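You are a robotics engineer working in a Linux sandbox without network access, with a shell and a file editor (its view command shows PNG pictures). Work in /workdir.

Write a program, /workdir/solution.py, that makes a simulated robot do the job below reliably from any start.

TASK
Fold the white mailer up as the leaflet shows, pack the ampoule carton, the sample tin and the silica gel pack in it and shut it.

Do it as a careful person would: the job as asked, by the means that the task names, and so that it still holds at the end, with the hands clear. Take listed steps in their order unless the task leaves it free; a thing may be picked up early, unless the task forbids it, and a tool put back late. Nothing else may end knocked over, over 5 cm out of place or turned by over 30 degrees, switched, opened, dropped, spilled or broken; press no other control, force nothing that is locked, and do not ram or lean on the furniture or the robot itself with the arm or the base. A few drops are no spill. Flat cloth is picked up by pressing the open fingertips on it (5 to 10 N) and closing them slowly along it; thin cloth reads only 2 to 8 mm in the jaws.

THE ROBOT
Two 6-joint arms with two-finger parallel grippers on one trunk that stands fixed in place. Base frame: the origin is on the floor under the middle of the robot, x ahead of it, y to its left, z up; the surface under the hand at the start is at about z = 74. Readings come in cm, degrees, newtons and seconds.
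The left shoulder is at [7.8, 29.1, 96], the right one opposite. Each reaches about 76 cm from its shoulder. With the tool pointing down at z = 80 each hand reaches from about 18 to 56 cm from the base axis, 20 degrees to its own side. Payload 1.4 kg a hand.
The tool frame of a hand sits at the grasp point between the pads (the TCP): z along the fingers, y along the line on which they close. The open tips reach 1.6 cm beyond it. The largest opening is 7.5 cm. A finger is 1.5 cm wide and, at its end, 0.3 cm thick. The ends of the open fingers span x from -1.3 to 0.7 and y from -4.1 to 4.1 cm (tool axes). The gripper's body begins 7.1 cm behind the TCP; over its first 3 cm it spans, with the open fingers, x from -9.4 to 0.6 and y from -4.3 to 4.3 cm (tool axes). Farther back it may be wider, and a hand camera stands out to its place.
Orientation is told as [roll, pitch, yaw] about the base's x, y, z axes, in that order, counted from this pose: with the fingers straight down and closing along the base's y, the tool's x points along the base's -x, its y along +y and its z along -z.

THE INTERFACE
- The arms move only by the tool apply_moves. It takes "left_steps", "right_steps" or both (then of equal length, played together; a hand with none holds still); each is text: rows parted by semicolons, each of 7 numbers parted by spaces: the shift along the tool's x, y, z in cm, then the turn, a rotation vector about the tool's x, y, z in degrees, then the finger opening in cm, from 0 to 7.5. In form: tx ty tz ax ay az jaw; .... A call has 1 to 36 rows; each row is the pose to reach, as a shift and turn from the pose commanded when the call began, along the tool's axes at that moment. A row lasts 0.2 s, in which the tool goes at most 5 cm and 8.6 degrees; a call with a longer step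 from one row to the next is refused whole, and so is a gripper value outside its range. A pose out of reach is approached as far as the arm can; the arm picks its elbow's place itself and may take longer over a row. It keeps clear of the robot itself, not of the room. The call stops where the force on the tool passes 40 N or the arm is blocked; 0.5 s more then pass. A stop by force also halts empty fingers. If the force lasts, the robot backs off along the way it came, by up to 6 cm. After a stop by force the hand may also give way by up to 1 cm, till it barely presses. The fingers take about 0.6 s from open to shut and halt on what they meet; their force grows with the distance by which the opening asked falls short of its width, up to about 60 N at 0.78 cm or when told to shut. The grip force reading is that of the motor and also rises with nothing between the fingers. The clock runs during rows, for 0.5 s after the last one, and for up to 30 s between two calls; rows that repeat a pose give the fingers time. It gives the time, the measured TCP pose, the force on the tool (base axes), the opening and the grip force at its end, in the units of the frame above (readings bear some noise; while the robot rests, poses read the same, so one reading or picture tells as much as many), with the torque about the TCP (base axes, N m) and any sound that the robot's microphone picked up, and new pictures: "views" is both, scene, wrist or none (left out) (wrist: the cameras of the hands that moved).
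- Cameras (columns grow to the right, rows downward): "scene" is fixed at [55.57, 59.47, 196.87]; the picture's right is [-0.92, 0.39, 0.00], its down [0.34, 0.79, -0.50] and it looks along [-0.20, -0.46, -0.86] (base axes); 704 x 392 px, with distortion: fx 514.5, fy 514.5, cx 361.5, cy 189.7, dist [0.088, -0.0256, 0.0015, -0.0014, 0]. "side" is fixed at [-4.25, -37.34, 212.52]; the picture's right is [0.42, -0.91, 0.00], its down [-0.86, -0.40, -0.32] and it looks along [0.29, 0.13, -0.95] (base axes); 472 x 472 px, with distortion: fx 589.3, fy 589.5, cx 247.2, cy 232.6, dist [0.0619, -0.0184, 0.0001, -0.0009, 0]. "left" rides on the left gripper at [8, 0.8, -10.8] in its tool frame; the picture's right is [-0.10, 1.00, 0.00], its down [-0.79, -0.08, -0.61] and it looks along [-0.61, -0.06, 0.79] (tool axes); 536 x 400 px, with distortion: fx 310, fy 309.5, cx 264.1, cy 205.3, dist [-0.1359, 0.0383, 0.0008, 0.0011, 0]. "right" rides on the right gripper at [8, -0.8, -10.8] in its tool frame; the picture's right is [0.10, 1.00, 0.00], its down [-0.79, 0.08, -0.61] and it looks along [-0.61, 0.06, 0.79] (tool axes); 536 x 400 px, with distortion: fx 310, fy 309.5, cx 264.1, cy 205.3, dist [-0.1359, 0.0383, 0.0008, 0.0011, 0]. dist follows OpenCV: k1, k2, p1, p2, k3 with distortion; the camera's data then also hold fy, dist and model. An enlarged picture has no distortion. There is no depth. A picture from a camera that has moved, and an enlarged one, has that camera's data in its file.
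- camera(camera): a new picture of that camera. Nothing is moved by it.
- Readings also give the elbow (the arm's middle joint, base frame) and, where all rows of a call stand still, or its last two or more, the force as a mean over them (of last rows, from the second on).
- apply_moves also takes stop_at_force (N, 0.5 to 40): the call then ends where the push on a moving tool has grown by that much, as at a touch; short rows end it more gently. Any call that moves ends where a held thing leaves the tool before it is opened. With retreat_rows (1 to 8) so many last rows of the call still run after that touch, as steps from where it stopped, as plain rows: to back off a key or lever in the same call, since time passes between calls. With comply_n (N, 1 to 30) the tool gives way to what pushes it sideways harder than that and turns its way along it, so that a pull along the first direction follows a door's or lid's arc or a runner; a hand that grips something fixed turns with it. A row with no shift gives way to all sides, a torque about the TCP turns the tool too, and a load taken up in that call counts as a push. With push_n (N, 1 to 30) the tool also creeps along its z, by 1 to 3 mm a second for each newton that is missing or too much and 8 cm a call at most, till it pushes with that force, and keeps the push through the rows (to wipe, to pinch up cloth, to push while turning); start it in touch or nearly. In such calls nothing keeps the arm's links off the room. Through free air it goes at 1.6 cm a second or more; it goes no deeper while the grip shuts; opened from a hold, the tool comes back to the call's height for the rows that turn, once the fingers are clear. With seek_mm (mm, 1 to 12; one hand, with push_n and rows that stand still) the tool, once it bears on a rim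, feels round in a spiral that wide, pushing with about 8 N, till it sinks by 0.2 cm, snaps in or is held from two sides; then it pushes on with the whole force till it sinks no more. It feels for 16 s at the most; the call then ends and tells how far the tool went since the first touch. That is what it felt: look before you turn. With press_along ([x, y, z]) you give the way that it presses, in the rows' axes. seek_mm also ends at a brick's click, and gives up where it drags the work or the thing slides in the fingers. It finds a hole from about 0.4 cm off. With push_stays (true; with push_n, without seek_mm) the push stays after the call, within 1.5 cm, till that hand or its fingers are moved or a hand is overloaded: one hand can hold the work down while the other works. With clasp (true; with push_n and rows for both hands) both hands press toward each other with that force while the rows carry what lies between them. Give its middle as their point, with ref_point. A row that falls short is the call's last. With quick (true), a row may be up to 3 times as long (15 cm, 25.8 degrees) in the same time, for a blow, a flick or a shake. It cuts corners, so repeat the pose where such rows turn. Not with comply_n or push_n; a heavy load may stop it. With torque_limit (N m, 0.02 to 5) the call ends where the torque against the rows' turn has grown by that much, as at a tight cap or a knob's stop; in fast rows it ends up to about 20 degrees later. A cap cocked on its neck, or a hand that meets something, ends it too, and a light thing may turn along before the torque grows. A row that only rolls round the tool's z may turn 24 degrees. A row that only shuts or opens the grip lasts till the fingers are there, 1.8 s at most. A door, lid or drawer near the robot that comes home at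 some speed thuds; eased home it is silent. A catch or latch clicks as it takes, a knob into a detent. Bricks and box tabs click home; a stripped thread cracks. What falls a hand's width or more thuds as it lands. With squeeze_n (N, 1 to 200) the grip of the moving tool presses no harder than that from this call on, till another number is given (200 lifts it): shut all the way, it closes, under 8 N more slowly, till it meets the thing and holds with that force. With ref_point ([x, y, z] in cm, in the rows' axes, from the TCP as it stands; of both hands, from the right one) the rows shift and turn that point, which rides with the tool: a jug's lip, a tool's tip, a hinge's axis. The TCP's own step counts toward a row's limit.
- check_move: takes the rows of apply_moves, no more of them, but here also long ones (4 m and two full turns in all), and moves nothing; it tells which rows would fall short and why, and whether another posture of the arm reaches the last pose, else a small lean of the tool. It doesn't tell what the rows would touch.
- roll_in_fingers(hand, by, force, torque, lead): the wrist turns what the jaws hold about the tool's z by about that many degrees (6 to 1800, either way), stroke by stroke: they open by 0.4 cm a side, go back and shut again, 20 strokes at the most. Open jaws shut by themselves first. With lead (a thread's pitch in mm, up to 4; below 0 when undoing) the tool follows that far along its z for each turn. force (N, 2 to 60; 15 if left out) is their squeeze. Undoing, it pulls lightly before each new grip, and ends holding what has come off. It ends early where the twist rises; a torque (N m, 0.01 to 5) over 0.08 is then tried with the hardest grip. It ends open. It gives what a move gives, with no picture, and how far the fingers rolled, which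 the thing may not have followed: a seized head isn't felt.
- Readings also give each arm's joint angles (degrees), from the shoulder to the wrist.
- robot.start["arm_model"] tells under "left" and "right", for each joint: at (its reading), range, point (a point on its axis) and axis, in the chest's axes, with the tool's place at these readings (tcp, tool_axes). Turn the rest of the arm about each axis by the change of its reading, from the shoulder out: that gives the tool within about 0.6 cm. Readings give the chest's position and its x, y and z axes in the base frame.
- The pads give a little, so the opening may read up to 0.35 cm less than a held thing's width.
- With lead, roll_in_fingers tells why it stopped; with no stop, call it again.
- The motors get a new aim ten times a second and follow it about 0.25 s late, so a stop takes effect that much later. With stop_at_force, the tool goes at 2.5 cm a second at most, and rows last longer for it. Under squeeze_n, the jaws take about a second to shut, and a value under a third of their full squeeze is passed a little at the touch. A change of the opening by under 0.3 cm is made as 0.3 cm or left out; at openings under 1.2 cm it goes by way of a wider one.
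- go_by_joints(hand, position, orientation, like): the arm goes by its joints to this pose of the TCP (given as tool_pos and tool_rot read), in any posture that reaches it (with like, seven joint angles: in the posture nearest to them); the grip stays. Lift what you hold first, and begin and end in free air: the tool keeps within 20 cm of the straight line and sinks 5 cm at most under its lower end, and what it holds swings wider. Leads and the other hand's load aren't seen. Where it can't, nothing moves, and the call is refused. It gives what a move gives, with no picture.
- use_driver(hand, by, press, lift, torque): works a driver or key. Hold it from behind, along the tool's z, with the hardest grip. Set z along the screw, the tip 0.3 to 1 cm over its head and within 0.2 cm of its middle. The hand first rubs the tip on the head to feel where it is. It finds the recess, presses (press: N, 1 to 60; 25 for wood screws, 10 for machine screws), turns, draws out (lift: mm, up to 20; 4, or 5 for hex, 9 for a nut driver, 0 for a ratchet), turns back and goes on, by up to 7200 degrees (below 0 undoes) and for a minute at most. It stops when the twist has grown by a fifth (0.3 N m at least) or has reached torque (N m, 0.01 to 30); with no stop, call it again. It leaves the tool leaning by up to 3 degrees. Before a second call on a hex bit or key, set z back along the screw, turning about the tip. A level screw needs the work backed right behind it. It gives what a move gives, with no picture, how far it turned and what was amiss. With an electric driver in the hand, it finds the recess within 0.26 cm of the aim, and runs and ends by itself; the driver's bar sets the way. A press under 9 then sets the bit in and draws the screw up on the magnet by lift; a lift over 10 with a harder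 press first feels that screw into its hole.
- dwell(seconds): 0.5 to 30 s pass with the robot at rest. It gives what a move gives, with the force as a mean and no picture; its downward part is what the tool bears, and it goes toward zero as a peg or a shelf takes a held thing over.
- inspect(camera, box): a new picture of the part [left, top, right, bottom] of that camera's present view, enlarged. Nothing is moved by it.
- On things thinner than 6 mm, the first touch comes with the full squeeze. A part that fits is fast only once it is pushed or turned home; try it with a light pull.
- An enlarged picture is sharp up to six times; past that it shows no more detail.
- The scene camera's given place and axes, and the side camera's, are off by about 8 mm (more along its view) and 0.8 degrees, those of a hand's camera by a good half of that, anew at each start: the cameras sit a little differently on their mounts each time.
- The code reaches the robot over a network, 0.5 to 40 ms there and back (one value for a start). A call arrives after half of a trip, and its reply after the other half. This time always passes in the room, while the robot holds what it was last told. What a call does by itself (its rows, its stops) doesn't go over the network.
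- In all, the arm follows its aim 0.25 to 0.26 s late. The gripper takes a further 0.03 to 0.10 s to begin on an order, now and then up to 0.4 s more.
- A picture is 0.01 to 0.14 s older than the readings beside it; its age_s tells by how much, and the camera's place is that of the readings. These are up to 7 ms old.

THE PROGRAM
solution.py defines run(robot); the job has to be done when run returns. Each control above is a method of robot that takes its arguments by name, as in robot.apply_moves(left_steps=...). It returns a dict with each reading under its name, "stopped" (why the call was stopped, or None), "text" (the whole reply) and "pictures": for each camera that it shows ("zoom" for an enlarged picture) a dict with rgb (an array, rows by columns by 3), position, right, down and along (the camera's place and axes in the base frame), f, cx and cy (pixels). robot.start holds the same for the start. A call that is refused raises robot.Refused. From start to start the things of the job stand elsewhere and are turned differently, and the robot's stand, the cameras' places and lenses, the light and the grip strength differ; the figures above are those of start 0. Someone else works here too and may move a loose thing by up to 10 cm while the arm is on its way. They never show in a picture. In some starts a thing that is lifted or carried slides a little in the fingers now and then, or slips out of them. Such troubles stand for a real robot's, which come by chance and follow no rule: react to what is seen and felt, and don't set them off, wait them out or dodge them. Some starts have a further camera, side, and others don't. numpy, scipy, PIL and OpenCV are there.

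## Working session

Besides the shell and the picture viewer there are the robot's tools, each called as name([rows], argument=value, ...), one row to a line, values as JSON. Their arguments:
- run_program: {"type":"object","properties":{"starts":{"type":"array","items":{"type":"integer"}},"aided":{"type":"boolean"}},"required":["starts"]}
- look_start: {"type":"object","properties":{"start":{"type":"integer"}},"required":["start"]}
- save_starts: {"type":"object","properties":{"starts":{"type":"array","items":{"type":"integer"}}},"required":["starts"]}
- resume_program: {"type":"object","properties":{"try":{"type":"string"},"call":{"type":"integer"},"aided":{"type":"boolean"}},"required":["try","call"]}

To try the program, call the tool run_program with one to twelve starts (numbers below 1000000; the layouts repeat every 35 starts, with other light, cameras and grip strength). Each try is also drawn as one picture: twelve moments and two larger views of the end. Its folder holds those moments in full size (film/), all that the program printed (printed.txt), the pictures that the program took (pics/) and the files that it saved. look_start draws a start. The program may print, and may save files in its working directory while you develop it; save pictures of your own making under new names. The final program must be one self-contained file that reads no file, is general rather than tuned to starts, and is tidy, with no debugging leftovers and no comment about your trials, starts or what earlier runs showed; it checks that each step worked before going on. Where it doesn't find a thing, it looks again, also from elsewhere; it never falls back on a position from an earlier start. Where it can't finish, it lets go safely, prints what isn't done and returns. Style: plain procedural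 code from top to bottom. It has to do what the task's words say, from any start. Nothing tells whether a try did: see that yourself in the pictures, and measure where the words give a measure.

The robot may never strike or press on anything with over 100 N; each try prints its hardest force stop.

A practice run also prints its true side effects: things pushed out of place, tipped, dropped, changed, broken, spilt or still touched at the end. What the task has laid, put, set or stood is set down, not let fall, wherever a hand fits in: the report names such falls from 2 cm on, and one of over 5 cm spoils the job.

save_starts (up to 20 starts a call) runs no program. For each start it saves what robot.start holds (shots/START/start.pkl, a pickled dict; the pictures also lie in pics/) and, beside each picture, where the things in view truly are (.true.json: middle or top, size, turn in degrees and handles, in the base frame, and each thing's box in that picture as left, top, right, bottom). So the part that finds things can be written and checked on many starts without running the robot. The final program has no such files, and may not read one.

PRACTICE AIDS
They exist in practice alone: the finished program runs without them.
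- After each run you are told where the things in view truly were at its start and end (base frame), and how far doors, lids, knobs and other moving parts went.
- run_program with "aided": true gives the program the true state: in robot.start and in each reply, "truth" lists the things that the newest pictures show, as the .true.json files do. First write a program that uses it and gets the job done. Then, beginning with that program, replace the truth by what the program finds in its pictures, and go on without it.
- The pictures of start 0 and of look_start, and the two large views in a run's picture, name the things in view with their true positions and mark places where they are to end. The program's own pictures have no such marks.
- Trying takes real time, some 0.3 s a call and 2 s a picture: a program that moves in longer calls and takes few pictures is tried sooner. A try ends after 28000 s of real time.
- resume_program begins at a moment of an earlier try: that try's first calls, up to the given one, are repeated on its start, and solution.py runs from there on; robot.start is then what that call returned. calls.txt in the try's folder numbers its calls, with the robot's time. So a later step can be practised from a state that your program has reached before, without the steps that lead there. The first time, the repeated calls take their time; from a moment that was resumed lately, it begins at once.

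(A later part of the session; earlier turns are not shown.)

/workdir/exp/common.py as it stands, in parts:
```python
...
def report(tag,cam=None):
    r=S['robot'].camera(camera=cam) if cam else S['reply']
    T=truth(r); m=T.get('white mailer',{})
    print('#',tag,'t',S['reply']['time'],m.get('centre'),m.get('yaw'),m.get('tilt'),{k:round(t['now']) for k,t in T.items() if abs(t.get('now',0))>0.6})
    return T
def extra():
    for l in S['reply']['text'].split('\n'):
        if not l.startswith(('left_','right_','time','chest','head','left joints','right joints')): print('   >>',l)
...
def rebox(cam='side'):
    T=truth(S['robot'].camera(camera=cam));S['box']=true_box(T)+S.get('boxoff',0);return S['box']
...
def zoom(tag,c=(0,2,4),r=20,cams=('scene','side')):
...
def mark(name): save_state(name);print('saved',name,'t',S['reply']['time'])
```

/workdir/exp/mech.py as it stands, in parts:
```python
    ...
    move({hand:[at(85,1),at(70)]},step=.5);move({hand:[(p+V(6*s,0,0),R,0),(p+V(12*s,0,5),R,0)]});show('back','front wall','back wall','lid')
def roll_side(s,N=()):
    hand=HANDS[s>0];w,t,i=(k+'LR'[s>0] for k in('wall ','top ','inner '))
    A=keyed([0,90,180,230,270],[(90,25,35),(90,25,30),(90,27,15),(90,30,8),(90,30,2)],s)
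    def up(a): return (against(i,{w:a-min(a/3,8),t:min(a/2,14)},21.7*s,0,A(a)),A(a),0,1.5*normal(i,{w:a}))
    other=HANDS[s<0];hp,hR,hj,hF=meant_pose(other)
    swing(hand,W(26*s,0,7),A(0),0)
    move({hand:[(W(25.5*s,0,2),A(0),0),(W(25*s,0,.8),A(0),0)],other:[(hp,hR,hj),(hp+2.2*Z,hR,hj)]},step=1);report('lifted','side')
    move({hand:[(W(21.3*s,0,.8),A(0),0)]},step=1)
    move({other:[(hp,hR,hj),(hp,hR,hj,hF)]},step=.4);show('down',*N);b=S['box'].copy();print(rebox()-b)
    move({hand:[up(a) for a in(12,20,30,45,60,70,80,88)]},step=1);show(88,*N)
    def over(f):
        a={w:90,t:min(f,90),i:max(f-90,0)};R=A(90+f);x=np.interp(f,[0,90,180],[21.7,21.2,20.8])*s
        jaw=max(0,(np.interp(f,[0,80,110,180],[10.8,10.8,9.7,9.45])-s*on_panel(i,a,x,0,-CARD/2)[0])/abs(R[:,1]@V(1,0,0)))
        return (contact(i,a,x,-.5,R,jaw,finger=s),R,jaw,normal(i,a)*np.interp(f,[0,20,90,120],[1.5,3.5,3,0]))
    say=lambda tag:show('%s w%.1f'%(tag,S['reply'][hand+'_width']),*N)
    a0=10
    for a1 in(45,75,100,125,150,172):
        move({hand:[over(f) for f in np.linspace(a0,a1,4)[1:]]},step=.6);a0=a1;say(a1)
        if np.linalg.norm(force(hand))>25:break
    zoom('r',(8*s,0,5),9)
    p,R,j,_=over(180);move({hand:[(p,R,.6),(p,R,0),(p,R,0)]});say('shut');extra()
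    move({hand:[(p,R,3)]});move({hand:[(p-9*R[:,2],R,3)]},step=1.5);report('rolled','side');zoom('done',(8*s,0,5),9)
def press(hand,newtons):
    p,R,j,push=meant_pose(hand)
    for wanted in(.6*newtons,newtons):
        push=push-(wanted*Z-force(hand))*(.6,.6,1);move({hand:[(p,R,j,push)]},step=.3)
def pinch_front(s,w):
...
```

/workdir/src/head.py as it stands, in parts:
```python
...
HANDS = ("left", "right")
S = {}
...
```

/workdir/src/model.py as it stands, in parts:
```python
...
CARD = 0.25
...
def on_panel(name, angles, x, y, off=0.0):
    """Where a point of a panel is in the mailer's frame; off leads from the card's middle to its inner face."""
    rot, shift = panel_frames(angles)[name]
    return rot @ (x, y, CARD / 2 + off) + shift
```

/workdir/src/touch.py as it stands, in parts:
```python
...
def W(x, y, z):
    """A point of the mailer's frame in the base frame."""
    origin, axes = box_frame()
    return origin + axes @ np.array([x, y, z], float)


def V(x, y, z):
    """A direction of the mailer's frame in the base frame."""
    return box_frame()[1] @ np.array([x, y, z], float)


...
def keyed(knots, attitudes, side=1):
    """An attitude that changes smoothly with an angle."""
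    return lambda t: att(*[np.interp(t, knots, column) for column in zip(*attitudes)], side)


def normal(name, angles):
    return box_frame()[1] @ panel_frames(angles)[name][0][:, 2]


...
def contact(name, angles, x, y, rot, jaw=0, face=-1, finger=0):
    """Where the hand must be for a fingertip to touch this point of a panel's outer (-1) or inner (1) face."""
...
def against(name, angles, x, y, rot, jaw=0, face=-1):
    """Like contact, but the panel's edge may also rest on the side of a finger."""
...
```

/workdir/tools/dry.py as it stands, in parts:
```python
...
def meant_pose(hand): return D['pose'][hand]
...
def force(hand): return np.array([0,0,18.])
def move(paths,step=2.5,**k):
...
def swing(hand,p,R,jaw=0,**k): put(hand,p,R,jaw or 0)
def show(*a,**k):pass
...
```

```bash
cd /workdir; cat src/head.py src/model.py src/arm.py; cat exp/common.py
```

```text
"""Fold the white mailer, pack the carton, the tin and the gel pack in it and shut it.

Lengths are in cm and angles in degrees unless a name says otherwise."""
import cv2
import numpy as np
from scipy.ndimage import map_coordinates
from scipy.optimize import least_squares
from scipy.spatial.transform import Rotation

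HANDS = ("left", "right")
S = {}


class Trouble(Exception):
    """A step did not work and cannot be made good."""


def turn(axis, degrees):
    """The rotation about a unit axis."""
    x, y, z = axis
    k = np.array([[0, -z, y], [z, 0, -x], [-y, x, 0.0]])
    a = np.radians(degrees)
    return np.eye(3) + np.sin(a) * k + (1 - np.cos(a)) * (k @ k)


def from_vector(degrees):
    size = np.linalg.norm(degrees)
    return turn(np.asarray(degrees) / size, size) if size > 1e-12 else np.eye(3)


def to_vector(rot):
    return np.degrees(Rotation.from_matrix(rot).as_rotvec())


def unit(v):
    v = np.asarray(v, float)
    return v / np.linalg.norm(v, axis=-1, keepdims=True)


def wrap(degrees):
    return (degrees + 180) % 360 - 180


def cross(a, b):
    return a[..., [1, 2, 0]] * b[..., [2, 0, 1]] - a[..., [2, 0, 1]] * b[..., [1, 2, 0]]


X, Y, Z = np.eye(3)
# ---------------------------------------------------------------- the mailer's shape
TABLE = 74.0
CARD = 0.25


def mirrored(outline):
    return [(-x, y) for x, y in outline]


def flipped(outline):
    return [(x, -y) for x, y in outline]


def make_panels():
    """Name -> (parent, point on the crease, crease direction, outline), all as on the flat blank.

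    x runs to the mailer's right and y toward its lid. A positive angle folds a panel up."""
    ear = [(9.0, 6.15), (14.2, 6.25), (14.55, 6.65), (14.55, 10.6), (12.05, 12.0), (9.0, 12.25)]
    wall = [(9.32, -6.05), (15.83, -6.05), (15.83, 6.05), (9.32, 6.05)]
    top = [(15.83, -5.7), (16.5, -5.7), (16.5, 5.7), (15.83, 5.7)]
    inner = [(16.5, -5.68), (22.92, -5.37), (22.92, 5.37), (16.5, 5.68)]
    wing = [(8.21, 12.65), (9.8, 13.1), (11.2, 14.1), (12.6, 15.7), (13.88, 17.7), (13.88, 21.45), (8.21, 23.4)]
    tuck = [(7.83, 23.84), (7.83, 27.8), (7.25, 29.1), (5.9, 29.7)]
    notch = [(1.0, -12.42), (0.7, -11.7), (0.0, -11.42), (-0.7, -11.7), (-1.0, -12.42)]
    panels = {
        "base": (None, (0, -5.9), (1, 0), [(-9.32, -5.9), (9.32, -5.9), (9.32, 5.9), (-9.32, 5.9)]),
        "front": ("base", (0, -5.9), (-1, 0), [(-9.0, -12.42), (-9.0, -5.9), (9.0, -5.9), (9.0, -12.42)] + notch),
        "back": ("base", (0, 5.9), (1, 0), [(-9.0, 5.9), (9.0, 5.9), (9.0, 12.4), (-9.0, 12.4)]),
        "lid": ("back", (0, 12.4), (1, 0), [(-8.21, 12.4), (8.21, 12.4), (8.21, 23.84), (-8.21, 23.84)]),
        "tuck": ("lid", (0, 23.84), (1, 0), tuck + mirrored(tuck)[::-1]),
    }
    for name, s in (("R", 1), ("L", -1)):
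        side = list if s > 0 else mirrored
        panels["front ear " + name] = ("front", (9.0 * s, 0), (0, -s), side(flipped(ear)))
        panels["back ear " + name] = ("back", (9.0 * s, 0), (0, -s), side(ear))
        panels["wall " + name] = ("base", (9.32 * s, 0), (0, -s), side(wall))
        panels["top " + name] = ("wall " + name, (15.83 * s, 0), (0, -s), side(top))
        panels["inner " + name] = ("top " + name, (16.5 * s, 0), (0, -s), side(inner))
        panels["wing " + name] = ("lid", (8.21 * s, 0), (0, -s), side(wing))
    return panels


PANELS = make_panels()


def panel_frames(angles):
    """Name -> (rotation, shift) that take a panel from the flat blank to its place when the creases have these angles."""
    frames = {}
    for name, (parent, point, direction, _) in PANELS.items():
        rot, shift = frames.get(parent, (np.eye(3), np.zeros(3)))
        bend, point = turn((*direction, 0), angles.get(name, 0)), np.array([*point, CARD / 2])
        frames[name] = (rot @ bend, shift + rot @ (point - bend @ point))
    return frames


def on_panel(name, angles, x, y, off=0.0):
    """Where a point of a panel is in the mailer's frame; off leads from the card's middle to its inner face."""
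    rot, shift = panel_frames(angles)[name]
    return rot @ (x, y, CARD / 2 + off) + shift
# ---------------------------------------------------------------- the arms
JOINTS = [0, 1, 3, 4, 5, 6]
DOWN = np.diag([-1.0, 1.0, -1.0])
TIP = np.array([-0.12, 0.0, 1.6])
STIFFNESS = np.array([260, 330, 320, 22, 17, 10.0])  # of the joints, N m per radian
# What is unknown about an arm: joint zeros, sag, base shift, base tilt, camera shift, camera tilt.
ERROR_MEAN = np.r_[np.zeros(6), 0, 0.03, 0.04, 0.55, 0.15, 0, np.zeros(12)]
ERROR_SPREAD = np.r_[0.4, 0.4, 0.4, 2.5, 2.5, 2.5, 0.001, 0.05, 0.08, 0.15, 0.2, 0.001,
                     1.2, 1.2, 0.8, 0.3, 0.4, 0.1, 0.45, 0.45, 0.45, 0.45, 0.45, 0.45]


def from_rpy(rpy):
    return turn(Z, rpy[2]) @ turn(Y, rpy[1]) @ turn(X, rpy[0]) @ DOWN


def to_rpy(rot):
    return Rotation.from_matrix(rot @ DOWN).as_euler("xyz", degrees=True)


def set_up(robot):
    start = robot.start
    chest, axes = np.array(start["chest position"]), np.array(start["chest axes"]).T
    S.update(robot=robot, reply=start, arm={}, error={}, aim={}, jaw={}, meant={})
    for hand in HANDS:
        m = start["arm_model"][hand]
        S["arm"][hand] = dict(
            at=np.array(m["at"])[JOINTS], limits=np.array(m["range"])[JOINTS],
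            points=np.array(m["point"])[JOINTS] @ axes.T + chest, axes=unit(np.array(m["axis"])[JOINTS] @ axes.T),
            tcp=axes @ m["tcp"] + chest, rot=Rotation.from_matrix(axes @ np.array(m["tool_axes"]).T).as_matrix())
        S["error"][hand] = ERROR_MEAN.copy()
        S["aim"][hand] = read_pose(hand)
        S["jaw"][hand] = start[hand + "_width"]


def read_pose(hand):
    return np.array(S["reply"][hand + "_tool_pos"]), from_rpy(S["reply"][hand + "_tool_rot"])


def read_joints(hand):
    return np.array(S["reply"][hand + "_joint angles"])[JOINTS]


def chain(hand, q):
    """The TCP's place and axes, and each joint's place and axis, as the motors would read them."""
    arm = S["arm"][hand]
    rot, shift, points, axes = np.eye(3), np.zeros(3), [], []
    for point, axis, angle in zip(arm["points"], arm["axes"], q - arm["at"]):
        points.append(rot @ point + shift)
        axes.append(rot @ axis)
        rot = rot @ turn(axis, angle)
        shift = points[-1] - rot @ point
    return rot @ arm["tcp"] + shift, rot @ arm["rot"], np.array(points), np.array(axes)


def weight_torques(hand, q):
    p, rot, points, axes = chain(hand, q)
    middles = [(points[1] + points[2]) / 2, (points[2] + points[3]) / 2, points[4], p + rot @ (-4.4, 0, -10)]
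    torques = np.zeros(6)
    for middle, mass, last in zip(middles, (1.3, 1.0, 0.7, 0.8), (2, 3, 4, 6)):
        torques[:last] += (axes[:last] * cross(middle - points[:last], -0.098 * mass * Z)).sum(1)
    return torques


def true_chain(hand, q, error=None, torques=None):
    """Like chain, but where the arm truly is."""
    error = S["error"][hand] if error is None else error
    torques = weight_torques(hand, q) if torques is None else torques
    p, rot, points, axes = chain(hand, q + error[:6] + error[6:12] * torques)
    foot, tilt = S["arm"][hand]["points"][0], from_vector(error[15:18])
    shift = foot + error[12:15] - tilt @ foot
    return tilt @ p + shift, tilt @ rot, points @ tilt.T + shift, axes @ tilt.T


def solve(hand, tip, rot, q, rounds=30):
    """The joint readings that truly bring the fingertips to a pose, and by how much they miss it.

    Near the end of the reach the attitude gives way before the place does."""
    low, high = (S["arm"][hand]["limits"] + (2, -2)).T
    low[2] = 12
    for weight in (20, 4):
        for _ in range(rounds):
            p, now, points, axes = true_chain(hand, q)
            p = p + now @ TIP
            miss = np.r_[tip - p, np.radians(weight * to_vector(rot @ now.T))]
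            if np.linalg.norm(miss) < 0.01:
                return q, 0.0
            jac = np.vstack([cross(axes, p - points).T, weight * axes.T])
            for _ in range(2):
                step = np.degrees(np.linalg.solve(jac.T @ jac + (0.5 + miss @ miss) * np.eye(6), jac.T @ miss))
                jac[:, ((q <= low) & (step < 0)) | ((q >= high) & (step > 0))] = 0
            q = np.clip(q + step * min(1, 25 / max(np.abs(step).max(), 1e-9)), low, high)
    return q, np.linalg.norm(miss)


def tip_pose(hand):
    """Where the middle between the fingertips truly is, and the tool's axes."""
    q = read_joints(hand)
    p, rot = true_chain(hand, q)[:2]
    p = p + read_pose(hand)[0] - chain(hand, q)[0]
    return p + rot @ TIP, rot


def aimed_pose(hand):
    """The true pose that the arm was last told to take, and the joint readings that go with it."""
    p, rot = S["aim"][hand]
    q = read_joints(hand)
    for _ in range(4):
        now, now_rot, points, axes = chain(hand, q)
        jac = np.vstack([cross(axes, now - points).T, 20 * axes.T])
        miss = np.r_[p - now, np.radians(20 * to_vector(rot @ now_rot.T))]
        q = q + np.degrees(np.linalg.solve(jac.T @ jac + 0.5 * np.eye(6), jac.T @ miss))
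    p, rot = true_chain(hand, q)[:2]
    return p + rot @ TIP, rot, q


def send(rows, **options):
    """Play rows of (TCP place, axes, opening) as the motors read them, for one hand or both."""
    count = len(next(iter(rows.values())))
    for hand in rows:
        S["meant"].pop(hand, None)
    for first in range(0, count, 36):
        steps = {}
        for hand, poses in rows.items():
            p0, rot0 = S["aim"][hand]
            steps[hand + "_steps"] = ";".join(
                " ".join("%.3f" % v for v in (*(rot0.T @ (p - p0)), *to_vector(rot0.T @ rot), np.clip(jaw, 0, 7.5)))
                for p, rot, jaw in poses[first:first + 36])
        S["reply"] = S["robot"].apply_moves(**steps, **options)
        short = [hand for hand in rows if hand + " hand out of reach" in S["reply"]["text"]]
        for hand, poses in rows.items():
            p, rot, S["jaw"][hand] = poses[first:first + 36][-1]
            S["aim"][hand] = read_pose(hand) if S["reply"]["stopped"] or hand in short else (p, rot)
        if S["reply"]["stopped"] or short:
            print("!!", S["reply"]["stopped"], [l for l in S["reply"]["text"].split("\n") if "out of reach" in l])
            if S.get("strict") and "stop_at_force" not in options:
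                raise Trouble("stopped")
            return False
    return True


def move(paths, step=2.5, **options):
    """Take the fingertips through true poses (tip, axes, opening[, push in N]), at most step cm in a row.

    paths holds one list of poses for each hand that moves; the lists are played together.
    A push is made by aiming the soft joints beyond the pose."""
    paths = {hand: [(np.asarray(pose[0], float), *pose[1:], np.zeros(3))[:4] for pose in path] for hand, path in paths.items()}
    last = {hand: meant_pose(hand) for hand in paths}
    joints = {hand: aimed_pose(hand)[2] for hand in paths}
    rows = {hand: [] for hand in paths}
    for i in range(max(map(len, paths.values()))):
        goals = {hand: path[min(i, len(path) - 1)] for hand, path in paths.items()}
        turns = {hand: to_vector(goals[hand][1] @ last[hand][1].T) for hand in paths}
        count = max(max(np.linalg.norm(goals[hand][0] - last[hand][0]) / step,
                        np.linalg.norm(goals[hand][3] - last[hand][3]) / 5,
                        np.linalg.norm(turns[hand]) / min(7.0, 3 + 2.5 * step), 1) for hand in paths)
        count = int(np.ceil(count - 1e-6))
        for hand in paths:
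            (p0, rot0, jaw0, push0), (p1, _, jaw1, push1) = last[hand], goals[hand]
            for t in np.arange(1, count + 1) / count:
                tip = p0 + t * (p1 - p0)
                q, miss = solve(hand, tip, from_vector(t * turns[hand]) @ rot0, joints[hand])
                if miss > 1.0:
                    raise Trouble("the %s hand cannot reach %s" % (hand, np.round(p1, 1)))
                joints[hand] = q
                points, axes = chain(hand, q)[2:]
                give = np.degrees(cross(axes, (tip - points) / 100) @ (push0 + t * (push1 - push0)) / STIFFNESS)
                rows[hand].append((*chain(hand, q + give)[:2], jaw0 + t * (jaw1 - jaw0)))
        last = goals
    done = send(rows, **options)
    if done:
        S["meant"].update(last)
    return done


def meant_pose(hand):
    """The last pose of the last path, or else the pose that the arm aims at."""
    return S["meant"].get(hand) or (*aimed_pose(hand)[:2], S["jaw"][hand], np.zeros(3))


def swing(hand, tip, rot, jaw=None, **options):
    """Go through free air by turning all joints evenly."""
    q0 = aimed_pose(hand)[2]
    for roll in (q0[5], 90, -90):
        q1, miss = solve(hand, np.asarray(tip, float), rot, np.r_[q0[:5], roll])
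        if miss < 0.05:
            break
    if miss > 1.0:
        raise Trouble("the %s hand cannot reach %s" % (hand, np.round(tip, 1)))
    jaw = S["jaw"][hand] if jaw is None else jaw
    for count in range(2, 200):
        poses = [S["aim"][hand]] + [chain(hand, q0 + t * (q1 - q0))[:2] for t in np.arange(1, count + 1) / count]
        if all(np.linalg.norm(b[0] - a[0]) < 4.5 and np.linalg.norm(to_vector(b[1] @ a[1].T)) < 8
               for a, b in zip(poses, poses[1:])):
            break
    return send({hand: [(p, r, jaw) for p, r in poses[1:]]}, **options)
import pickle, time
np.set_printoptions(precision=2, suppress=True, linewidth=160)
def truth(reply=None):
    return {t['name'].replace('white mailer ',''):t for t in (reply or S['reply']).get('truth',[])}
def true_box(T):
    m=T['white mailer'];c=np.array(m['centre']);a0=m['yaw'];es=[0];ws=[20]
    for k,t in T.items():
        if 'outer wall' in k:
            d=np.array(t['pivot'])-c; sg=1 if 'right' in k else -1
            es.append(wrap(np.degrees(np.arctan2(sg*d[1],sg*d[0]))-a0));ws.append(d@d)
    return np.r_[c[:2],a0+np.average(es,weights=ws)]
def report(tag,cam=None):
    r=S['robot'].camera(camera=cam) if cam else S['reply']
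    T=truth(r); m=T.get('white mailer',{})
    print('#',tag,'t',S['reply']['time'],m.get('centre'),m.get('yaw'),m.get('tilt'),{k:round(t['now']) for k,t in T.items() if abs(t.get('now',0))>0.6})
    return T
def extra():
    for l in S['reply']['text'].split('\n'):
        if not l.startswith(('left_','right_','time','chest','head','left joints','right joints')): print('   >>',l)
def save_state(name):
    pickle.dump({k:v for k,v in S.items() if k not in('robot','sightings','reply')},open(name+'.pkl','wb'))
def quick_calibration():
    S['box']=true_box(truth());S['lays']=[S['box'].copy()];S['sightings']=[]
    c=np.r_[S['box'][:2],TABLE]
    for hand,s in (('left',1),('right',-1)):
        other=HANDS[s>0]
        swing(other,[26,-s*28,92],from_rpy([0,0,0]))
        for k,(roll,pitch,yaw,z) in enumerate([(0,0,-30,88),(20,-10,-70,82),(-20,-30,-40,80),(-10,15,-80,84),(10,10,10,81),(15,-25,20,84)]):
            R=from_rpy([s*roll,pitch,s*yaw]);d=R@np.array([-.35,0,.93]);cam=R@np.array([8,0,-12.4])
            p=c-cam-d*(74-z-cam[2])/d[2];p[2]=z;p[0]=max(p[0],26)
            try: swing(hand,p,R,7.5,views='wrist')
            except Trouble as e: print(e);continue
            sh=shot_of(hand,S['reply']['pictures'][hand]);sh['tips']=fingertips_in(sh)
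            ok=sight_blank(sh,[40,40,30,20,20,12,8,5,3,3,3])
            if ok:S['sightings'].append(sh)
            else: print('not sighted',hand,k)
    swing('right',[26,-28,92],from_rpy([0,0,0]))
    sh=look('scene')
    if sight_blank(sh,[12,12,8,5,3,3]):S['sightings'].append(sh)
    b=S['box'].copy();calibrate()
    print('true',b,'fit',S['box'],np.array([s['misfit'] for s in S['sightings']]),[s.get('tips') is not None for s in S['sightings']])
    for k,v in S['error'].items():print(k,v)
def angs(*names):
    T=truth(); m=T.get('white mailer',{})
    return [T[n]['now'] if n in T else None for n in names],m.get('centre'),m.get('yaw'),m.get('tilt')
def resync(hand):
    p,r=read_pose(hand);S['reply']=S['robot'].go_by_joints(hand=hand,position=[float(v) for v in p],orientation=[float(v) for v in to_rpy(r)]);S['aim'][hand]=(p,r);S['meant'].pop(hand,None)
def rebox(cam='side'):
    T=truth(S['robot'].camera(camera=cam));S['box']=true_box(T)+S.get('boxoff',0);return S['box']
def drag(goal,N=5,span=10.5):
    b=S['box'];da=wrap(goal[2]-b[2]);c0=np.r_[b[:2],TABLE+.28];c1=np.r_[goal[:2],TABLE+.28]
    R={h:from_rpy([0,-12,-s*20]) for h,s in(('left',1),('right',-1))}
    def at(t,dz): return {h:(c0+t*(c1-c0)+turn(Z,da*(t-.5))@Y*s*span+dz*Z,R[h],0) for h,s in(('left',1),('right',-1))}
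    def go(L,**k): return move({h:[p[h] for p in L] for h in HANDS},**k)
    go([at(0,8),at(0,.8)]);go([at(0,-.1)],step=.3)
    p0={h:tip_pose(h)[0] for h in HANDS}
    go([at(t,-.1) for t in np.r_[0,0,np.linspace(0,1,7),1,1]],step=.7,push_n=N,press_along=[float(v) for v in S['aim']['left'][1].T@-Z])
    p1={h:tip_pose(h)[0] for h in HANDS};F=[S['reply'][h+'_contact_force'] for h in HANDS]
    go([at(1,4)])
    for h in HANDS:resync(h)
    ang=lambda p:np.degrees(np.arctan2(*(p['left']-p['right'])[1::-1]))
    b=b.copy();rebox()
    print('drag want',goal-b,'got',S['box']-b,'tips',(p1['left']+p1['right']-p0['left']-p0['right'])[:2]/2,ang(p1)-ang(p0),F)
def zoom(tag,c=(0,2,4),r=20,cams=('scene','side')):
    ims=[]
    for cam in cams:
        key='cam_'+cam
        if key not in S: S[key]=look(cam)
        sh=S[key];P=W(*c);u=project(sh,P)[0];k=r*sh['f'][0]/np.linalg.norm(P-sh['pose'][0])
        h,w=sh['rgb'].shape[:2]
        rep=S['robot'].inspect(camera=cam,box=[int(max(0,u[0]-k)),int(max(0,u[1]-k)),int(min(w,u[0]+k)),int(min(h,u[1]+k))])
        im=rep['pictures']['zoom']['rgb'];ims.append(cv2.resize(im,(int(500*im.shape[1]/im.shape[0]),500),interpolation=cv2.INTER_AREA))
    cv2.imwrite('z_%s.png'%tag,np.hstack(ims)[...,::-1])
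def see_box(hand):
    from scipy.optimize import least_squares
    sh=look(hand)
    if not sight_blank(sh,[30,20,12,8,5,3,3]): print('no sight');return
    u,ins=project(sh,OUTLINE,sh['sighted']);P=OUTLINE[ins]
    f=lambda b:(project(sh,P@box_frame(b)[1].T+box_frame(b)[0])[0]-u[ins]).ravel()
    r=least_squares(f,S['box']);print('seen',hand,r.x,'rms',np.sqrt(np.mean(r.fun**2)));return r.x
def show(tag,*names):
    a=angs(*names);print('  ',tag,*[x for h in HANDS for x in(h[0],B(tip_pose(h)[0]).round(1),(np.array(S['reply'][h+'_contact_force'])@box_frame()[1]).round().astype(int))],*['-' if v is None else round(v) for v in a[0]],'|',*(a[1] or [])[:2],a[2],a[3] or '')
def guarded(f):
    def run(robot):
        restore(robot);S['strict']=True
        try: f()
        except Trouble as e:
            import traceback;print([(x.name,x.lineno) for x in traceback.extract_tb(e.__traceback__)],e);show('end');report('end','side');zoom('end',(0,0,4),22)
    return run
def mark(name): save_state(name);print('saved',name,'t',S['reply']['time'])
```

resume_program(try="runs/063_start5", call=178, aided=true)

```text
start 5: the program ran to its end; ended at 351 s after 22 calls; force stops 1, the hardest at 54 N; side effects: sp box front is still touched; sp box right inner is still touched; picture: runs/064_start5/film.png
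truly, at the start (base frame, cm): white mailer middle [35.9, -1.4, 74.1], turned -77.0 degrees; ampoule carton middle [27.2, 26.9, 74.8], turned 8.0 degrees; white mailer inside top [36.3, -1.3, 74.3], turned -77.0 degrees; sample tin middle [35.2, 38.1, 74.8], turned -43.0 degrees; silica gel pack middle [27.6, -31.3, 74.8], turned 17.0 degrees; white mailer left inner wall middle [31.5, 17.9, 74.1], turned to 0.0 degrees (shut 90.0, open 0.0); white mailer left wall top middle [32.3, 14.4, 74.1], turned to 0.0 degrees (shut 90.0, open 0.0); white mailer front wall middle [27.0, -3.4, 74.1], turned to 0.0 degrees (shut 90.0, open 0.0); white mailer left back ear middle [42.1, 12.0, 74.1], turned to 0.0 degrees (shut 90.0, open 0.0); white mailer right front ear middle [29.7, -14.7, 74.1], turned to -0.0 degrees (shut 90.0, open 0.0); white mailer left outer wall middle [33.1, 10.9, 74.1], turned to -0.0 degrees (shut 90.0, open 0.0); white mailer left front ear middle [24.5, 8.0, 74.1], turned to -0.0 degrees (shut 90.0, open 0.0); white mailer right outer wall middle [38.7, -13.6, 74.1], turned to -0.0 degrees (shut 90.0, open 0.0); white mailer left lid wing middle [51.3, 13.0, 74.1], turned to 0.0 degrees (shut 90.0, open 0.0); white mailer right wall top middle [39.5, -17.1, 74.1], turned to 0.0 degrees (shut 90.0, open 0.0); white mailer back wall middle [44.8, 0.7, 74.1], turned to -0.0 degrees (shut 90.0, open 0.0)
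truly, at the end (base frame, cm): white mailer middle [39.4, 1.0, 74.1], turned -99.0 degrees; ampoule carton middle [27.2, 26.9, 74.8], turned 8.0 degrees; sample tin middle [35.2, 38.1, 74.8], turned -43.0 degrees; silica gel pack middle [27.6, -31.3, 74.8], turned 17.0 degrees; white mailer right inner wall middle [36.4, -18.4, 74.4], turned to 1.4 degrees (shut 90.0, open 0.0); white mailer left front ear middle [37.6, 10.9, 77.2], turned to 80.3 degrees (shut 90.0, open 0.0); white mailer front wall middle [33.6, 1.9, 77.4], turned to 92.0 degrees (shut 90.0, open 0.0); white mailer right wall top middle [36.9, -15.0, 74.2], turned to 1.3 degrees (shut 90.0, open 0.0); white mailer left back ear middle [44.6, 10.0, 77.6], turned to 75.6 degrees (shut 90.0, open 0.0); white mailer left outer wall middle [41.3, 13.5, 74.2], turned to 0.1 degrees (shut 90.0, open 0.0); white mailer right outer wall middle [37.5, -11.4, 74.2], turned to 0.5 degrees (shut 90.0, open 0.0); white mailer back wall middle [45.7, 0.1, 77.4], turned to 81.9 degrees (shut 90.0, open 0.0); white mailer left wall top middle [41.8, 17.1, 74.2], turned to 0.0 degrees (shut 90.0, open 0.0); white mailer right front ear middle [34.8, -7.8, 77.2], turned to 79.4 degrees (shut 90.0, open 0.0); white mailer right back ear middle [41.7, -9.0, 77.6], turned to 77.7 degrees (shut 90.0, open 0.0); white mailer left inner wall middle [42.3, 20.5, 74.2], turned to -0.0 degrees (shut 90.0, open 0.0)
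truly, parts that move: white mailer left inner wall turns from 90 (shut) to 0 (open) degrees: 0 at the start, 0 to 0 on the way, -0 at the end; white mailer left wall top turns from 90 (shut) to 0 (open) degrees: 0 at the start, 0 to 0 on the way, 0 at the end; white mailer front wall turns from 90 (shut) to 0 (open) degrees: 0 at the start, 0 to 92.3 on the way, 92 at the end; white mailer left back ear turns from 90 (shut) to 0 (open) degrees: 0 at the start, 0 to 75.7 on the way, 75.6 at the end; white mailer right front ear turns from 90 (shut) to 0 (open) degrees: -0 at the start, -0 to 79.5 on the way, 79.4 at the end; white mailer left outer wall turns from 90 (shut) to 0 (open) degrees: -0 at the start, -0 to 0.1 on the way, 0.1 at the end; white mailer left front ear turns from 90 (shut) to 0 (open) degrees: -0 at the start, -0 to 80.5 on the way, 80.3 at the end; white mailer right outer wall turns from 90 (shut) to 0 (open) degrees: -0 at the start, -0 to 2.7 on the way, 0.5 at the end
grip 0.25
   pinched l [-4.5 -5.9  3.6] [ 1  0 15] r [24.1  0.2  9.9] [-1  0  1] 90 82 | 39.6 -0.7 -100.0 
saved s8 t 342.3
# lifted t 345.9 [39.4, -0.6, 75.1] -100.0 9 {'left front ear': 80, 'front wall': 82, 'left back ear': 76, 'back wall': 82, 'right front ear': 79}
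   down l [-5.3 -6.1  3.6] [-2  1 20] r [21.9  0.2  0.6] [3 1 0] 2 2 2 79 78 92 82 | 39.5 0.5 -99.0 
[-0.1   1.2   1.19]
!! stopped in row 3 (right hand): the force on the tool passed its limit at 54 N (the readings are from after the stop); the commanded pose is now the measured one []
[('run', 680), ('run', 833), ('roll_side', 792), ('move', 280), ('send', 247)] stopped
   end l [-4.7 -5.8  3.7] [-5  0  6] r [22.9 -0.   0.3] [0 1 1] | 39.4 1.1 -99.0 
# end t 350.9 [39.4, 1.1, 74.1] -99.0 0 {'right inner wall': 1, 'left front ear': 80, 'front wall': 92, 'right wall top': 1, 'left back ear': 76, 'back wall': 82, 'right front ear': 79, 'right back ear': 78}
```

View /workdir/runs/064_start5/z_end.png

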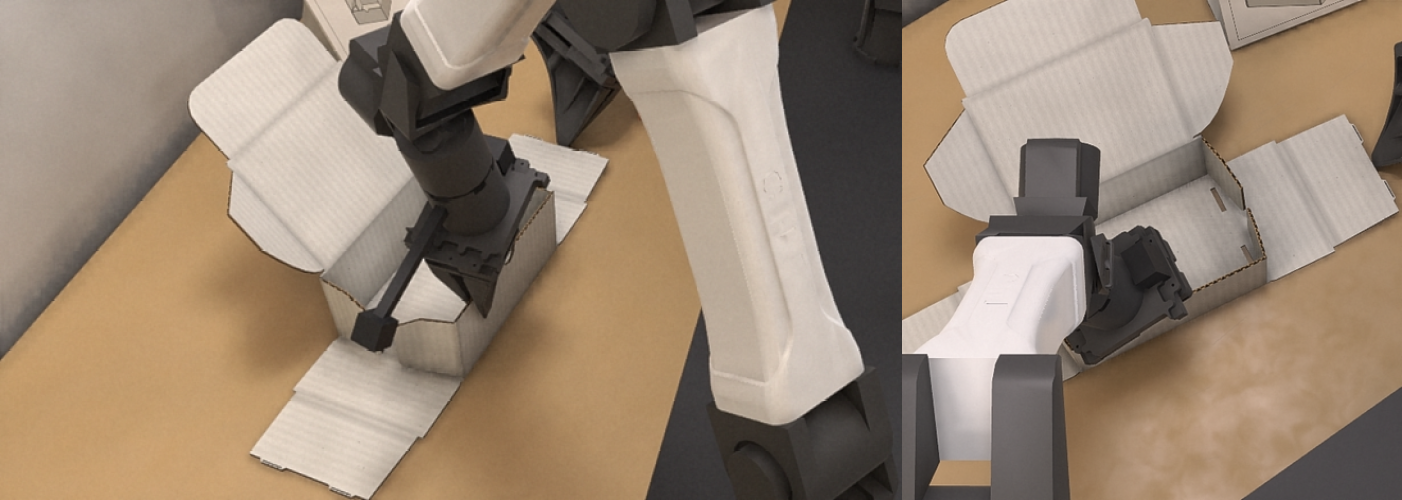

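```bash
cd /workdir; cat runs/064_start5/calls.txt | tail -24 | cut -c1-150; cat tmp/d1.py; cat tools/dry.py; cat build.py
```

```text
177 331.7 s camera
178 331.8 s camera
179 331.9 s camera
180 333.0 s apply_moves
181 335.6 s apply_moves
182 336.5 s apply_moves
183 338.3 s apply_moves
184 339.7 s apply_moves
185 340.6 s apply_moves
186 341.6 s apply_moves
187 342.3 s apply_moves
188 342.4 s camera
189 343.5 s apply_moves
190 345.9 s apply_moves
191 345.9 s camera
192 347.3 s apply_moves
193 349.6 s apply_moves
194 349.7 s camera
195 350.9 s apply_moves
196 350.9 s camera
197 351.0 s camera
198 351.0 s inspect
199 351.1 s camera
200 351.1 s inspect
exec(open('/workdir/tools/dry.py').read())
S['box']=np.array([40.3,-1,-99.])
ang={'front':85,'back':87,'lid':-33,'wing L':28,'front ear L':-35,'front ear R':-35,'back ear L':-40,'back ear R':-43}
for s in(-1,1):
    k='LR'[s>0]
    put(HANDS[s<0],*((W(5.5,2,.3),att(180,25,-4)) if s<0 else (W(-4.5,-.5,.3),att(0,25,0))));put(HANDS[s>0],W(17*s,-10,10),att(90,10,20,s))
    for w in('back','front'):
        print(k,w);state(ang,(w+' ear '+k,));fold_ear(s,w,ang);ang[w+' ear '+k]=86
exec(open('/workdir/tools/plan.py').read())
D={'ang':{},'skip':(),'pose':{},'n':0}
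def state(ang,skip=()): D['ang']=dict(ang);D['skip']=skip;D['cl']=cloud(ang,skip=('base',)+tuple(skip))
def put(hand,p,R,j=0): D['pose'][hand]=(p,R,j,np.zeros(3))
def meant_pose(hand): return D['pose'][hand]
def tip_pose(hand): return D['pose'][hand][:2]
def force(hand): return np.array([0,0,18.])
def move(paths,step=2.5,**k):
    import inspect
    for hand,path in paths.items():
        worst=[];other=D['pose'].get(HANDS[hand=='left'])
        for pose in path:
            pose=(np.asarray(pose[0],float),*pose[1:],np.zeros(3))[:4];last=D['pose'].get(hand,pose)
            v=to_vector(pose[1]@last[1].T);n=int(max(np.linalg.norm(pose[0]-last[0])/1.2,np.linalg.norm(v)/8,0))+1;w=[]
            for t in np.arange(1,n+1)/n:
                w.append(score(hand,last[0]+t*(pose[0]-last[0]),from_vector(t*v)@last[1],last[2]+t*(pose[2]-last[2]),D['cl'],other and other[:3]))
            worst.append(min(w));D['pose'][hand]=pose
        f=inspect.stack()[1]
        bad=[(i,w) for i,w in enumerate(worst) if w[0]<D.get('thr',.3)]
        if bad:print(f.function,f.lineno,hand[0],'/%d'%len(worst),' '.join('%d:%.1f(%s)'%(i,*w) for i,w in bad))
def swing(hand,p,R,jaw=0,**k): put(hand,p,R,jaw or 0)
def show(*a,**k):pass
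report=zoom=rebox=extra=mark=show
S['reply']={'left_width':0,'right_width':0}
import sys,pickle,base64
# build.py exp/file.py [state.pkl]   or   build.py final
parts=open('src/ORDER').read().split()
txt='\n\n'.join(open(f'src/{p}.py').read() for p in parts)
if sys.argv[1]=='final': txt+='\n\n'+open('src/main.py').read()
else:
    txt+='\n\n'+open('exp/common.py').read()+open('exp/mech.py').read()
    if len(sys.argv)>2:
        txt+='\nSTATE=%r\ndef restore(robot):\n    import base64\n    S.update(pickle.loads(base64.b64decode(STATE)));S.update(robot=robot,reply=robot.start);S.setdefault("meant",{})\n'%base64.b64encode(open(sys.argv[2],'rb').read())
    txt+='\n\n'+open(sys.argv[1]).read()
open('solution.py','w').write(txt)
compile(txt,'solution.py','exec')
```

```bash
cd /workdir; python3 - <<'E'
s=open('exp/mech.py').read()
s=s.replace("""def up(a): return (against(i,{w:a-min(a/3,8),t:min(a/2,14)},21.7*s,0,A(a)),A(a),0,1.5*normal(i,{w:a}))""",
"""def up(a): return (np.maximum(against(i,{w:a-min(a/3,8),t:min(a/2,14)},21.7*s,np.interp(a,[10,60],[-2.5,-.5]),A(a)),(0,-99,75+a/15)),A(a),0,1.5*normal(i,{w:a}))""")
s=s.replace("swing(hand,W(26*s,0,7),A(0),0)","swing(hand,W(26*s,-2.5,7),A(0),0)")
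s=s.replace("[(W(25.5*s,0,2),A(0),0),(W(25*s,0,.8),A(0),0)]","[(W(25.5*s,-2.5,2),A(0),0),(W(25*s,-2.5,.8),A(0),0)]")
s=s.replace("move({hand:[(W(21.3*s,0,.8),A(0),0)]},step=1)","move({hand:[(W(21.5*s,-2.5,.8),A(0),0)]},step=1)")
open('exp/mech.py','w').write(s)
E
cat > exp/h7.py <<'E'
@guarded
def run():
    N=('right outer wall','right wall top','right inner wall','right front ear','right back ear','front wall','back wall')
    roll_side(1,N);mark('s9')
E
python3 build.py exp/h7.py runs/064_start5/s8.pkl
```

```text
(no output)
```

resume_program(try="runs/064_start5", call=188, aided=true)

```text
start 5: the program ran to its end; ended at 368 s after 23 calls; force stops 0; side effects: sp box front is still touched; picture: runs/065_start5/film.png
truly, at the start (base frame, cm): white mailer middle [35.9, -1.4, 74.1], turned -77.0 degrees; ampoule carton middle [27.2, 26.9, 74.8], turned 8.0 degrees; white mailer inside top [36.3, -1.3, 74.3], turned -77.0 degrees; sample tin middle [35.2, 38.1, 74.8], turned -43.0 degrees; silica gel pack middle [27.6, -31.3, 74.8], turned 17.0 degrees; white mailer left inner wall middle [31.5, 17.9, 74.1], turned to 0.0 degrees (shut 90.0, open 0.0); white mailer left wall top middle [32.3, 14.4, 74.1], turned to 0.0 degrees (shut 90.0, open 0.0); white mailer front wall middle [27.0, -3.4, 74.1], turned to 0.0 degrees (shut 90.0, open 0.0); white mailer left back ear middle [42.1, 12.0, 74.1], turned to 0.0 degrees (shut 90.0, open 0.0); white mailer right front ear middle [29.7, -14.7, 74.1], turned to -0.0 degrees (shut 90.0, open 0.0); white mailer left outer wall middle [33.1, 10.9, 74.1], turned to -0.0 degrees (shut 90.0, open 0.0); white mailer left front ear middle [24.5, 8.0, 74.1], turned to -0.0 degrees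 (shut 90.0, open 0.0); white mailer right outer wall middle [38.7, -13.6, 74.1], turned to -0.0 degrees (shut 90.0, open 0.0); white mailer left lid wing middle [51.3, 13.0, 74.1], turned to 0.0 degrees (shut 90.0, open 0.0); white mailer right wall top middle [39.5, -17.1, 74.1], turned to 0.0 degrees (shut 90.0, open 0.0); white mailer back wall middle [44.8, 0.7, 74.1], turned to -0.0 degrees (shut 90.0, open 0.0)
truly, at the end (base frame, cm): white mailer middle [39.8, 0.5, 74.2], turned -98.0 degrees; ampoule carton middle [27.2, 26.9, 74.8], turned 8.0 degrees; sample tin middle [35.2, 38.1, 74.8], turned -43.0 degrees; silica gel pack middle [27.6, -31.3, 74.8], turned 17.0 degrees; white mailer left front ear middle [37.8, 10.3, 77.2], turned to 80.4 degrees (shut 90.0, open 0.0); white mailer front wall middle [34.0, 1.3, 77.4], turned to 91.3 degrees (shut 90.0, open 0.0); white mailer right front ear middle [35.3, -8.3, 77.2], turned to 83.3 degrees (shut 90.0, open 0.0); white mailer right inner wall middle [37.7, -14.4, 79.4], turned to 4.8 degrees (shut 90.0, open 0.0); white mailer left outer wall middle [41.5, 13.0, 74.2], turned to 0.1 degrees (shut 90.0, open 0.0); white mailer left back ear middle [45.0, 9.5, 77.7], turned to 75.6 degrees (shut 90.0, open 0.0); white mailer right outer wall middle [38.1, -11.9, 74.8], turned to 12.2 degrees (shut 90.0, open 0.0); white mailer right back ear middle [42.3, -9.5, 77.7], turned to 77.9 degrees (shut 90.0, open 0.0); white mailer right wall top middle [37.6, -15.0, 75.9], turned to 82.8 degrees (shut 90.0, open 0.0); white mailer back wall middle [46.2, -0.4, 77.4], turned to 79.6 degrees (shut 90.0, open 0.0); white mailer left wall top middle [42.0, 16.5, 74.2], turned to 0.0 degrees (shut 90.0, open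 0.0); white mailer left inner wall middle [42.4, 20.0, 74.2], turned to -0.0 degrees (shut 90.0, open 0.0)
truly, parts that move: white mailer left inner wall turns from 90 (shut) to 0 (open) degrees: 0 at the start, 0 to 0 on the way, -0 at the end; white mailer left wall top turns from 90 (shut) to 0 (open) degrees: 0 at the start, 0 to 0 on the way, 0 at the end; white mailer front wall turns from 90 (shut) to 0 (open) degrees: 0 at the start, 0 to 91.6 on the way, 91.3 at the end; white mailer left back ear turns from 90 (shut) to 0 (open) degrees: 0 at the start, 0 to 75.7 on the way, 75.6 at the end; white mailer right front ear turns from 90 (shut) to 0 (open) degrees: -0 at the start, -0 to 103.2 on the way, 83.3 at the end; white mailer left outer wall turns from 90 (shut) to 0 (open) degrees: -0 at the start, -0 to 0.1 on the way, 0.1 at the end; white mailer left front ear turns from 90 (shut) to 0 (open) degrees: -0 at the start, -0 to 80.4 on the way, 80.4 at the end; white mailer right outer wall turns from 90 (shut) to 0 (open) degrees: -0 at the start, -0 to 59.7 on the way, 12.2 at the end
# lifted t 345.9 [39.4, -0.6, 75.1] -100.0 9 {'left front ear': 80, 'front wall': 82, 'left back ear': 76, 'back wall': 82, 'right front ear': 79, 'right back ear': 78}
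   down l [-5.3 -6.1  3.6] [-2  1 22] r [22.1 -2.5  0.5] [2 1 0] 3 3 2 79 78 92 82 | 39.5 0.5 -99.0 
[-0.1   1.2   0.92]
   88 l [-4.2 -5.6  3.5] [-1  0 20] r [10.3 -0.7 12.5] [ 2 -2  0] 60 40 13 88 82 91 80 | 39.8 0.5 -98.0 
   45 w5.8 l [-4.2 -5.6  3.5] [-3  0 17] r [ 8.  -0.7 10.1] [0 0 1] 28 88 16 86 78 91 80 | 39.8 0.5 -98.0 
   75 w6.9 l [-4.2 -5.6  3.5] [-2 -1 19] r [ 7.4 -0.7  7.5] [0 0 3] 11 114 15 82 78 91 80 | 39.8 0.5 -98.0 
   100 w6.2 l [-4.2 -5.6  3.5] [-2  1 19] r [ 7.1 -0.6  5.4] [ 1 -3  2] 8 131 14 87 87 91 80 | 39.8 0.5 -98.0 
   125 w4.9 l [-4.2 -5.6  3.5] [-1  0 18] r [ 7.1 -0.7  4.1] [ 1 -1  2] 10 141 14 102 100 91 80 | 39.8 0.5 -98.0 
   150 w3.2 l [-4.2 -5.6  3.5] [-1  0 19] r [ 7.8 -0.6  2.9] [ 1 -1  4] 4 150 13 103 101 91 80 | 39.8 0.5 -98.0 
   172 w1.6 l [-4.2 -5.6  3.5] [-2  0 19] r [ 8.3 -0.4  2.5] [ 1 -1  4] 2 153 13 103 101 91 80 | 39.8 0.5 -98.0 
   shut w0.2 l [-4.2 -5.6  3.5] [-2  0 18] r [ 9.2 -0.4  2.5] [ 0 -1  3] 12 83 5 88 78 91 80 | 39.8 0.5 -98.0 
# rolled t 368.1 [39.8, 0.5, 74.2] -98.0 0 {'left front ear': 80, 'front wall': 91, 'right front ear': 83, 'right inner wall': 5, 'left back ear': 76, 'right outer wall': 12, 'right back ear': 78, 'right wall top': 83, 'back wall': 80}
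saved s9 t 368.1
```

```bash
cd /workdir; python3 - <<'E'
s=open('exp/mech.py').read()
a=s.index('def roll_side');b=s.index('def press(')
new='''def roll_side(s,N=()):
    hand=HANDS[s>0];w,t,i=(k+'LR'[s>0] for k in('wall ','top ','inner '))
    A=keyed([0,60,135,180,220,270],[(90,25,35),(90,22,42),(90,22,40),(90,25,28),(90,28,14),(90,30,2)],s)
    def up(a):
        x=np.interp(a,[40,70,90],[21.7,19.6,18.8])*s
        return (np.maximum(against(i,{w:a-min(a/3,8)*(a<85),t:min(a/2,12)},x,np.interp(a,[10,60],[-2.5,-1]),A(a)),(0,-99,75+a/15)),A(a),0,np.interp(a,[40,90],[1.5,4])*normal(i,{w:a}))
    other=HANDS[s<0];hp,hR,hj,hF=meant_pose(other)
    swing(hand,W(26*s,-2.5,7),A(0),0)
    move({hand:[(W(25.5*s,-2.5,2),A(0),0),(W(25*s,-2.5,.8),A(0),0)],other:[(hp,hR,hj),(hp+2.2*Z,hR,hj)]},step=1)
    move({hand:[(W(21.5*s,-2.5,.8),A(0),0)]},step=1)
    move({other:[(hp,hR,hj),(hp,hR,hj,hF)]},step=.4);b=S['box'].copy();print(rebox()-b)
    move({hand:[up(a) for a in(12,20,30,45,60)]},step=1);show(60,*N)
    move({hand:[up(a) for a in(70,80,90)]},step=.6);show(90,*N);mark('s9')
    def over(f):
        a={w:90,t:min(f,90),i:max(f-90,0)};R=A(90+f);x=np.interp(f,[0,45,90,130,180],[18.8,18.8,19.3,20,20.5])*s
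        jaw=max(0,(np.interp(f,[0,40,75,180],[11.5,11.5,9.6,9.45])-s*on_panel(i,a,x,0,-CARD/2)[0])/abs(R[:,1]@V(1,0,0)))
        return (contact(i,a,x,-.7,R,jaw,finger=s),R,jaw,normal(i,a)*np.interp(f,[0,20,75,120],[4,5,4,0]))
    say=lambda tag:show('%s w%.1f'%(tag,S['reply'][hand+'_width']),*N)
    a0=12
    for a1 in(45,75,100,125,150,172):
        move({hand:[over(f) for f in np.linspace(a0,a1,4)[1:]]},step=.6);a0=a1;say(a1)
        if np.linalg.norm(force(hand))>25:break
    zoom('r',(8*s,0,5),9)
    p,R,j,_=over(180);move({hand:[(p,R,.6),(p,R,0),(p,R,0)]});say('shut');extra()
    move({hand:[(p,R,3)]});move({hand:[(p-9*R[:,2],R,3)]},step=1.5);report('rolled','side');zoom('done',(8*s,0,5),9)
'''
open('exp/mech.py','w').write(s[:a]+new+s[b:])
E
sed -i "s/mark('s9')$/mark('s10')/" exp/h7.py; cat exp/h7.py; python3 build.py exp/h7.py runs/064_start5/s8.pkl
```

```text
@guarded
def run():
    N=('right outer wall','right wall top','right inner wall','right front ear','right back ear','front wall','back wall')
    roll_side(1,N);mark('s10')
```

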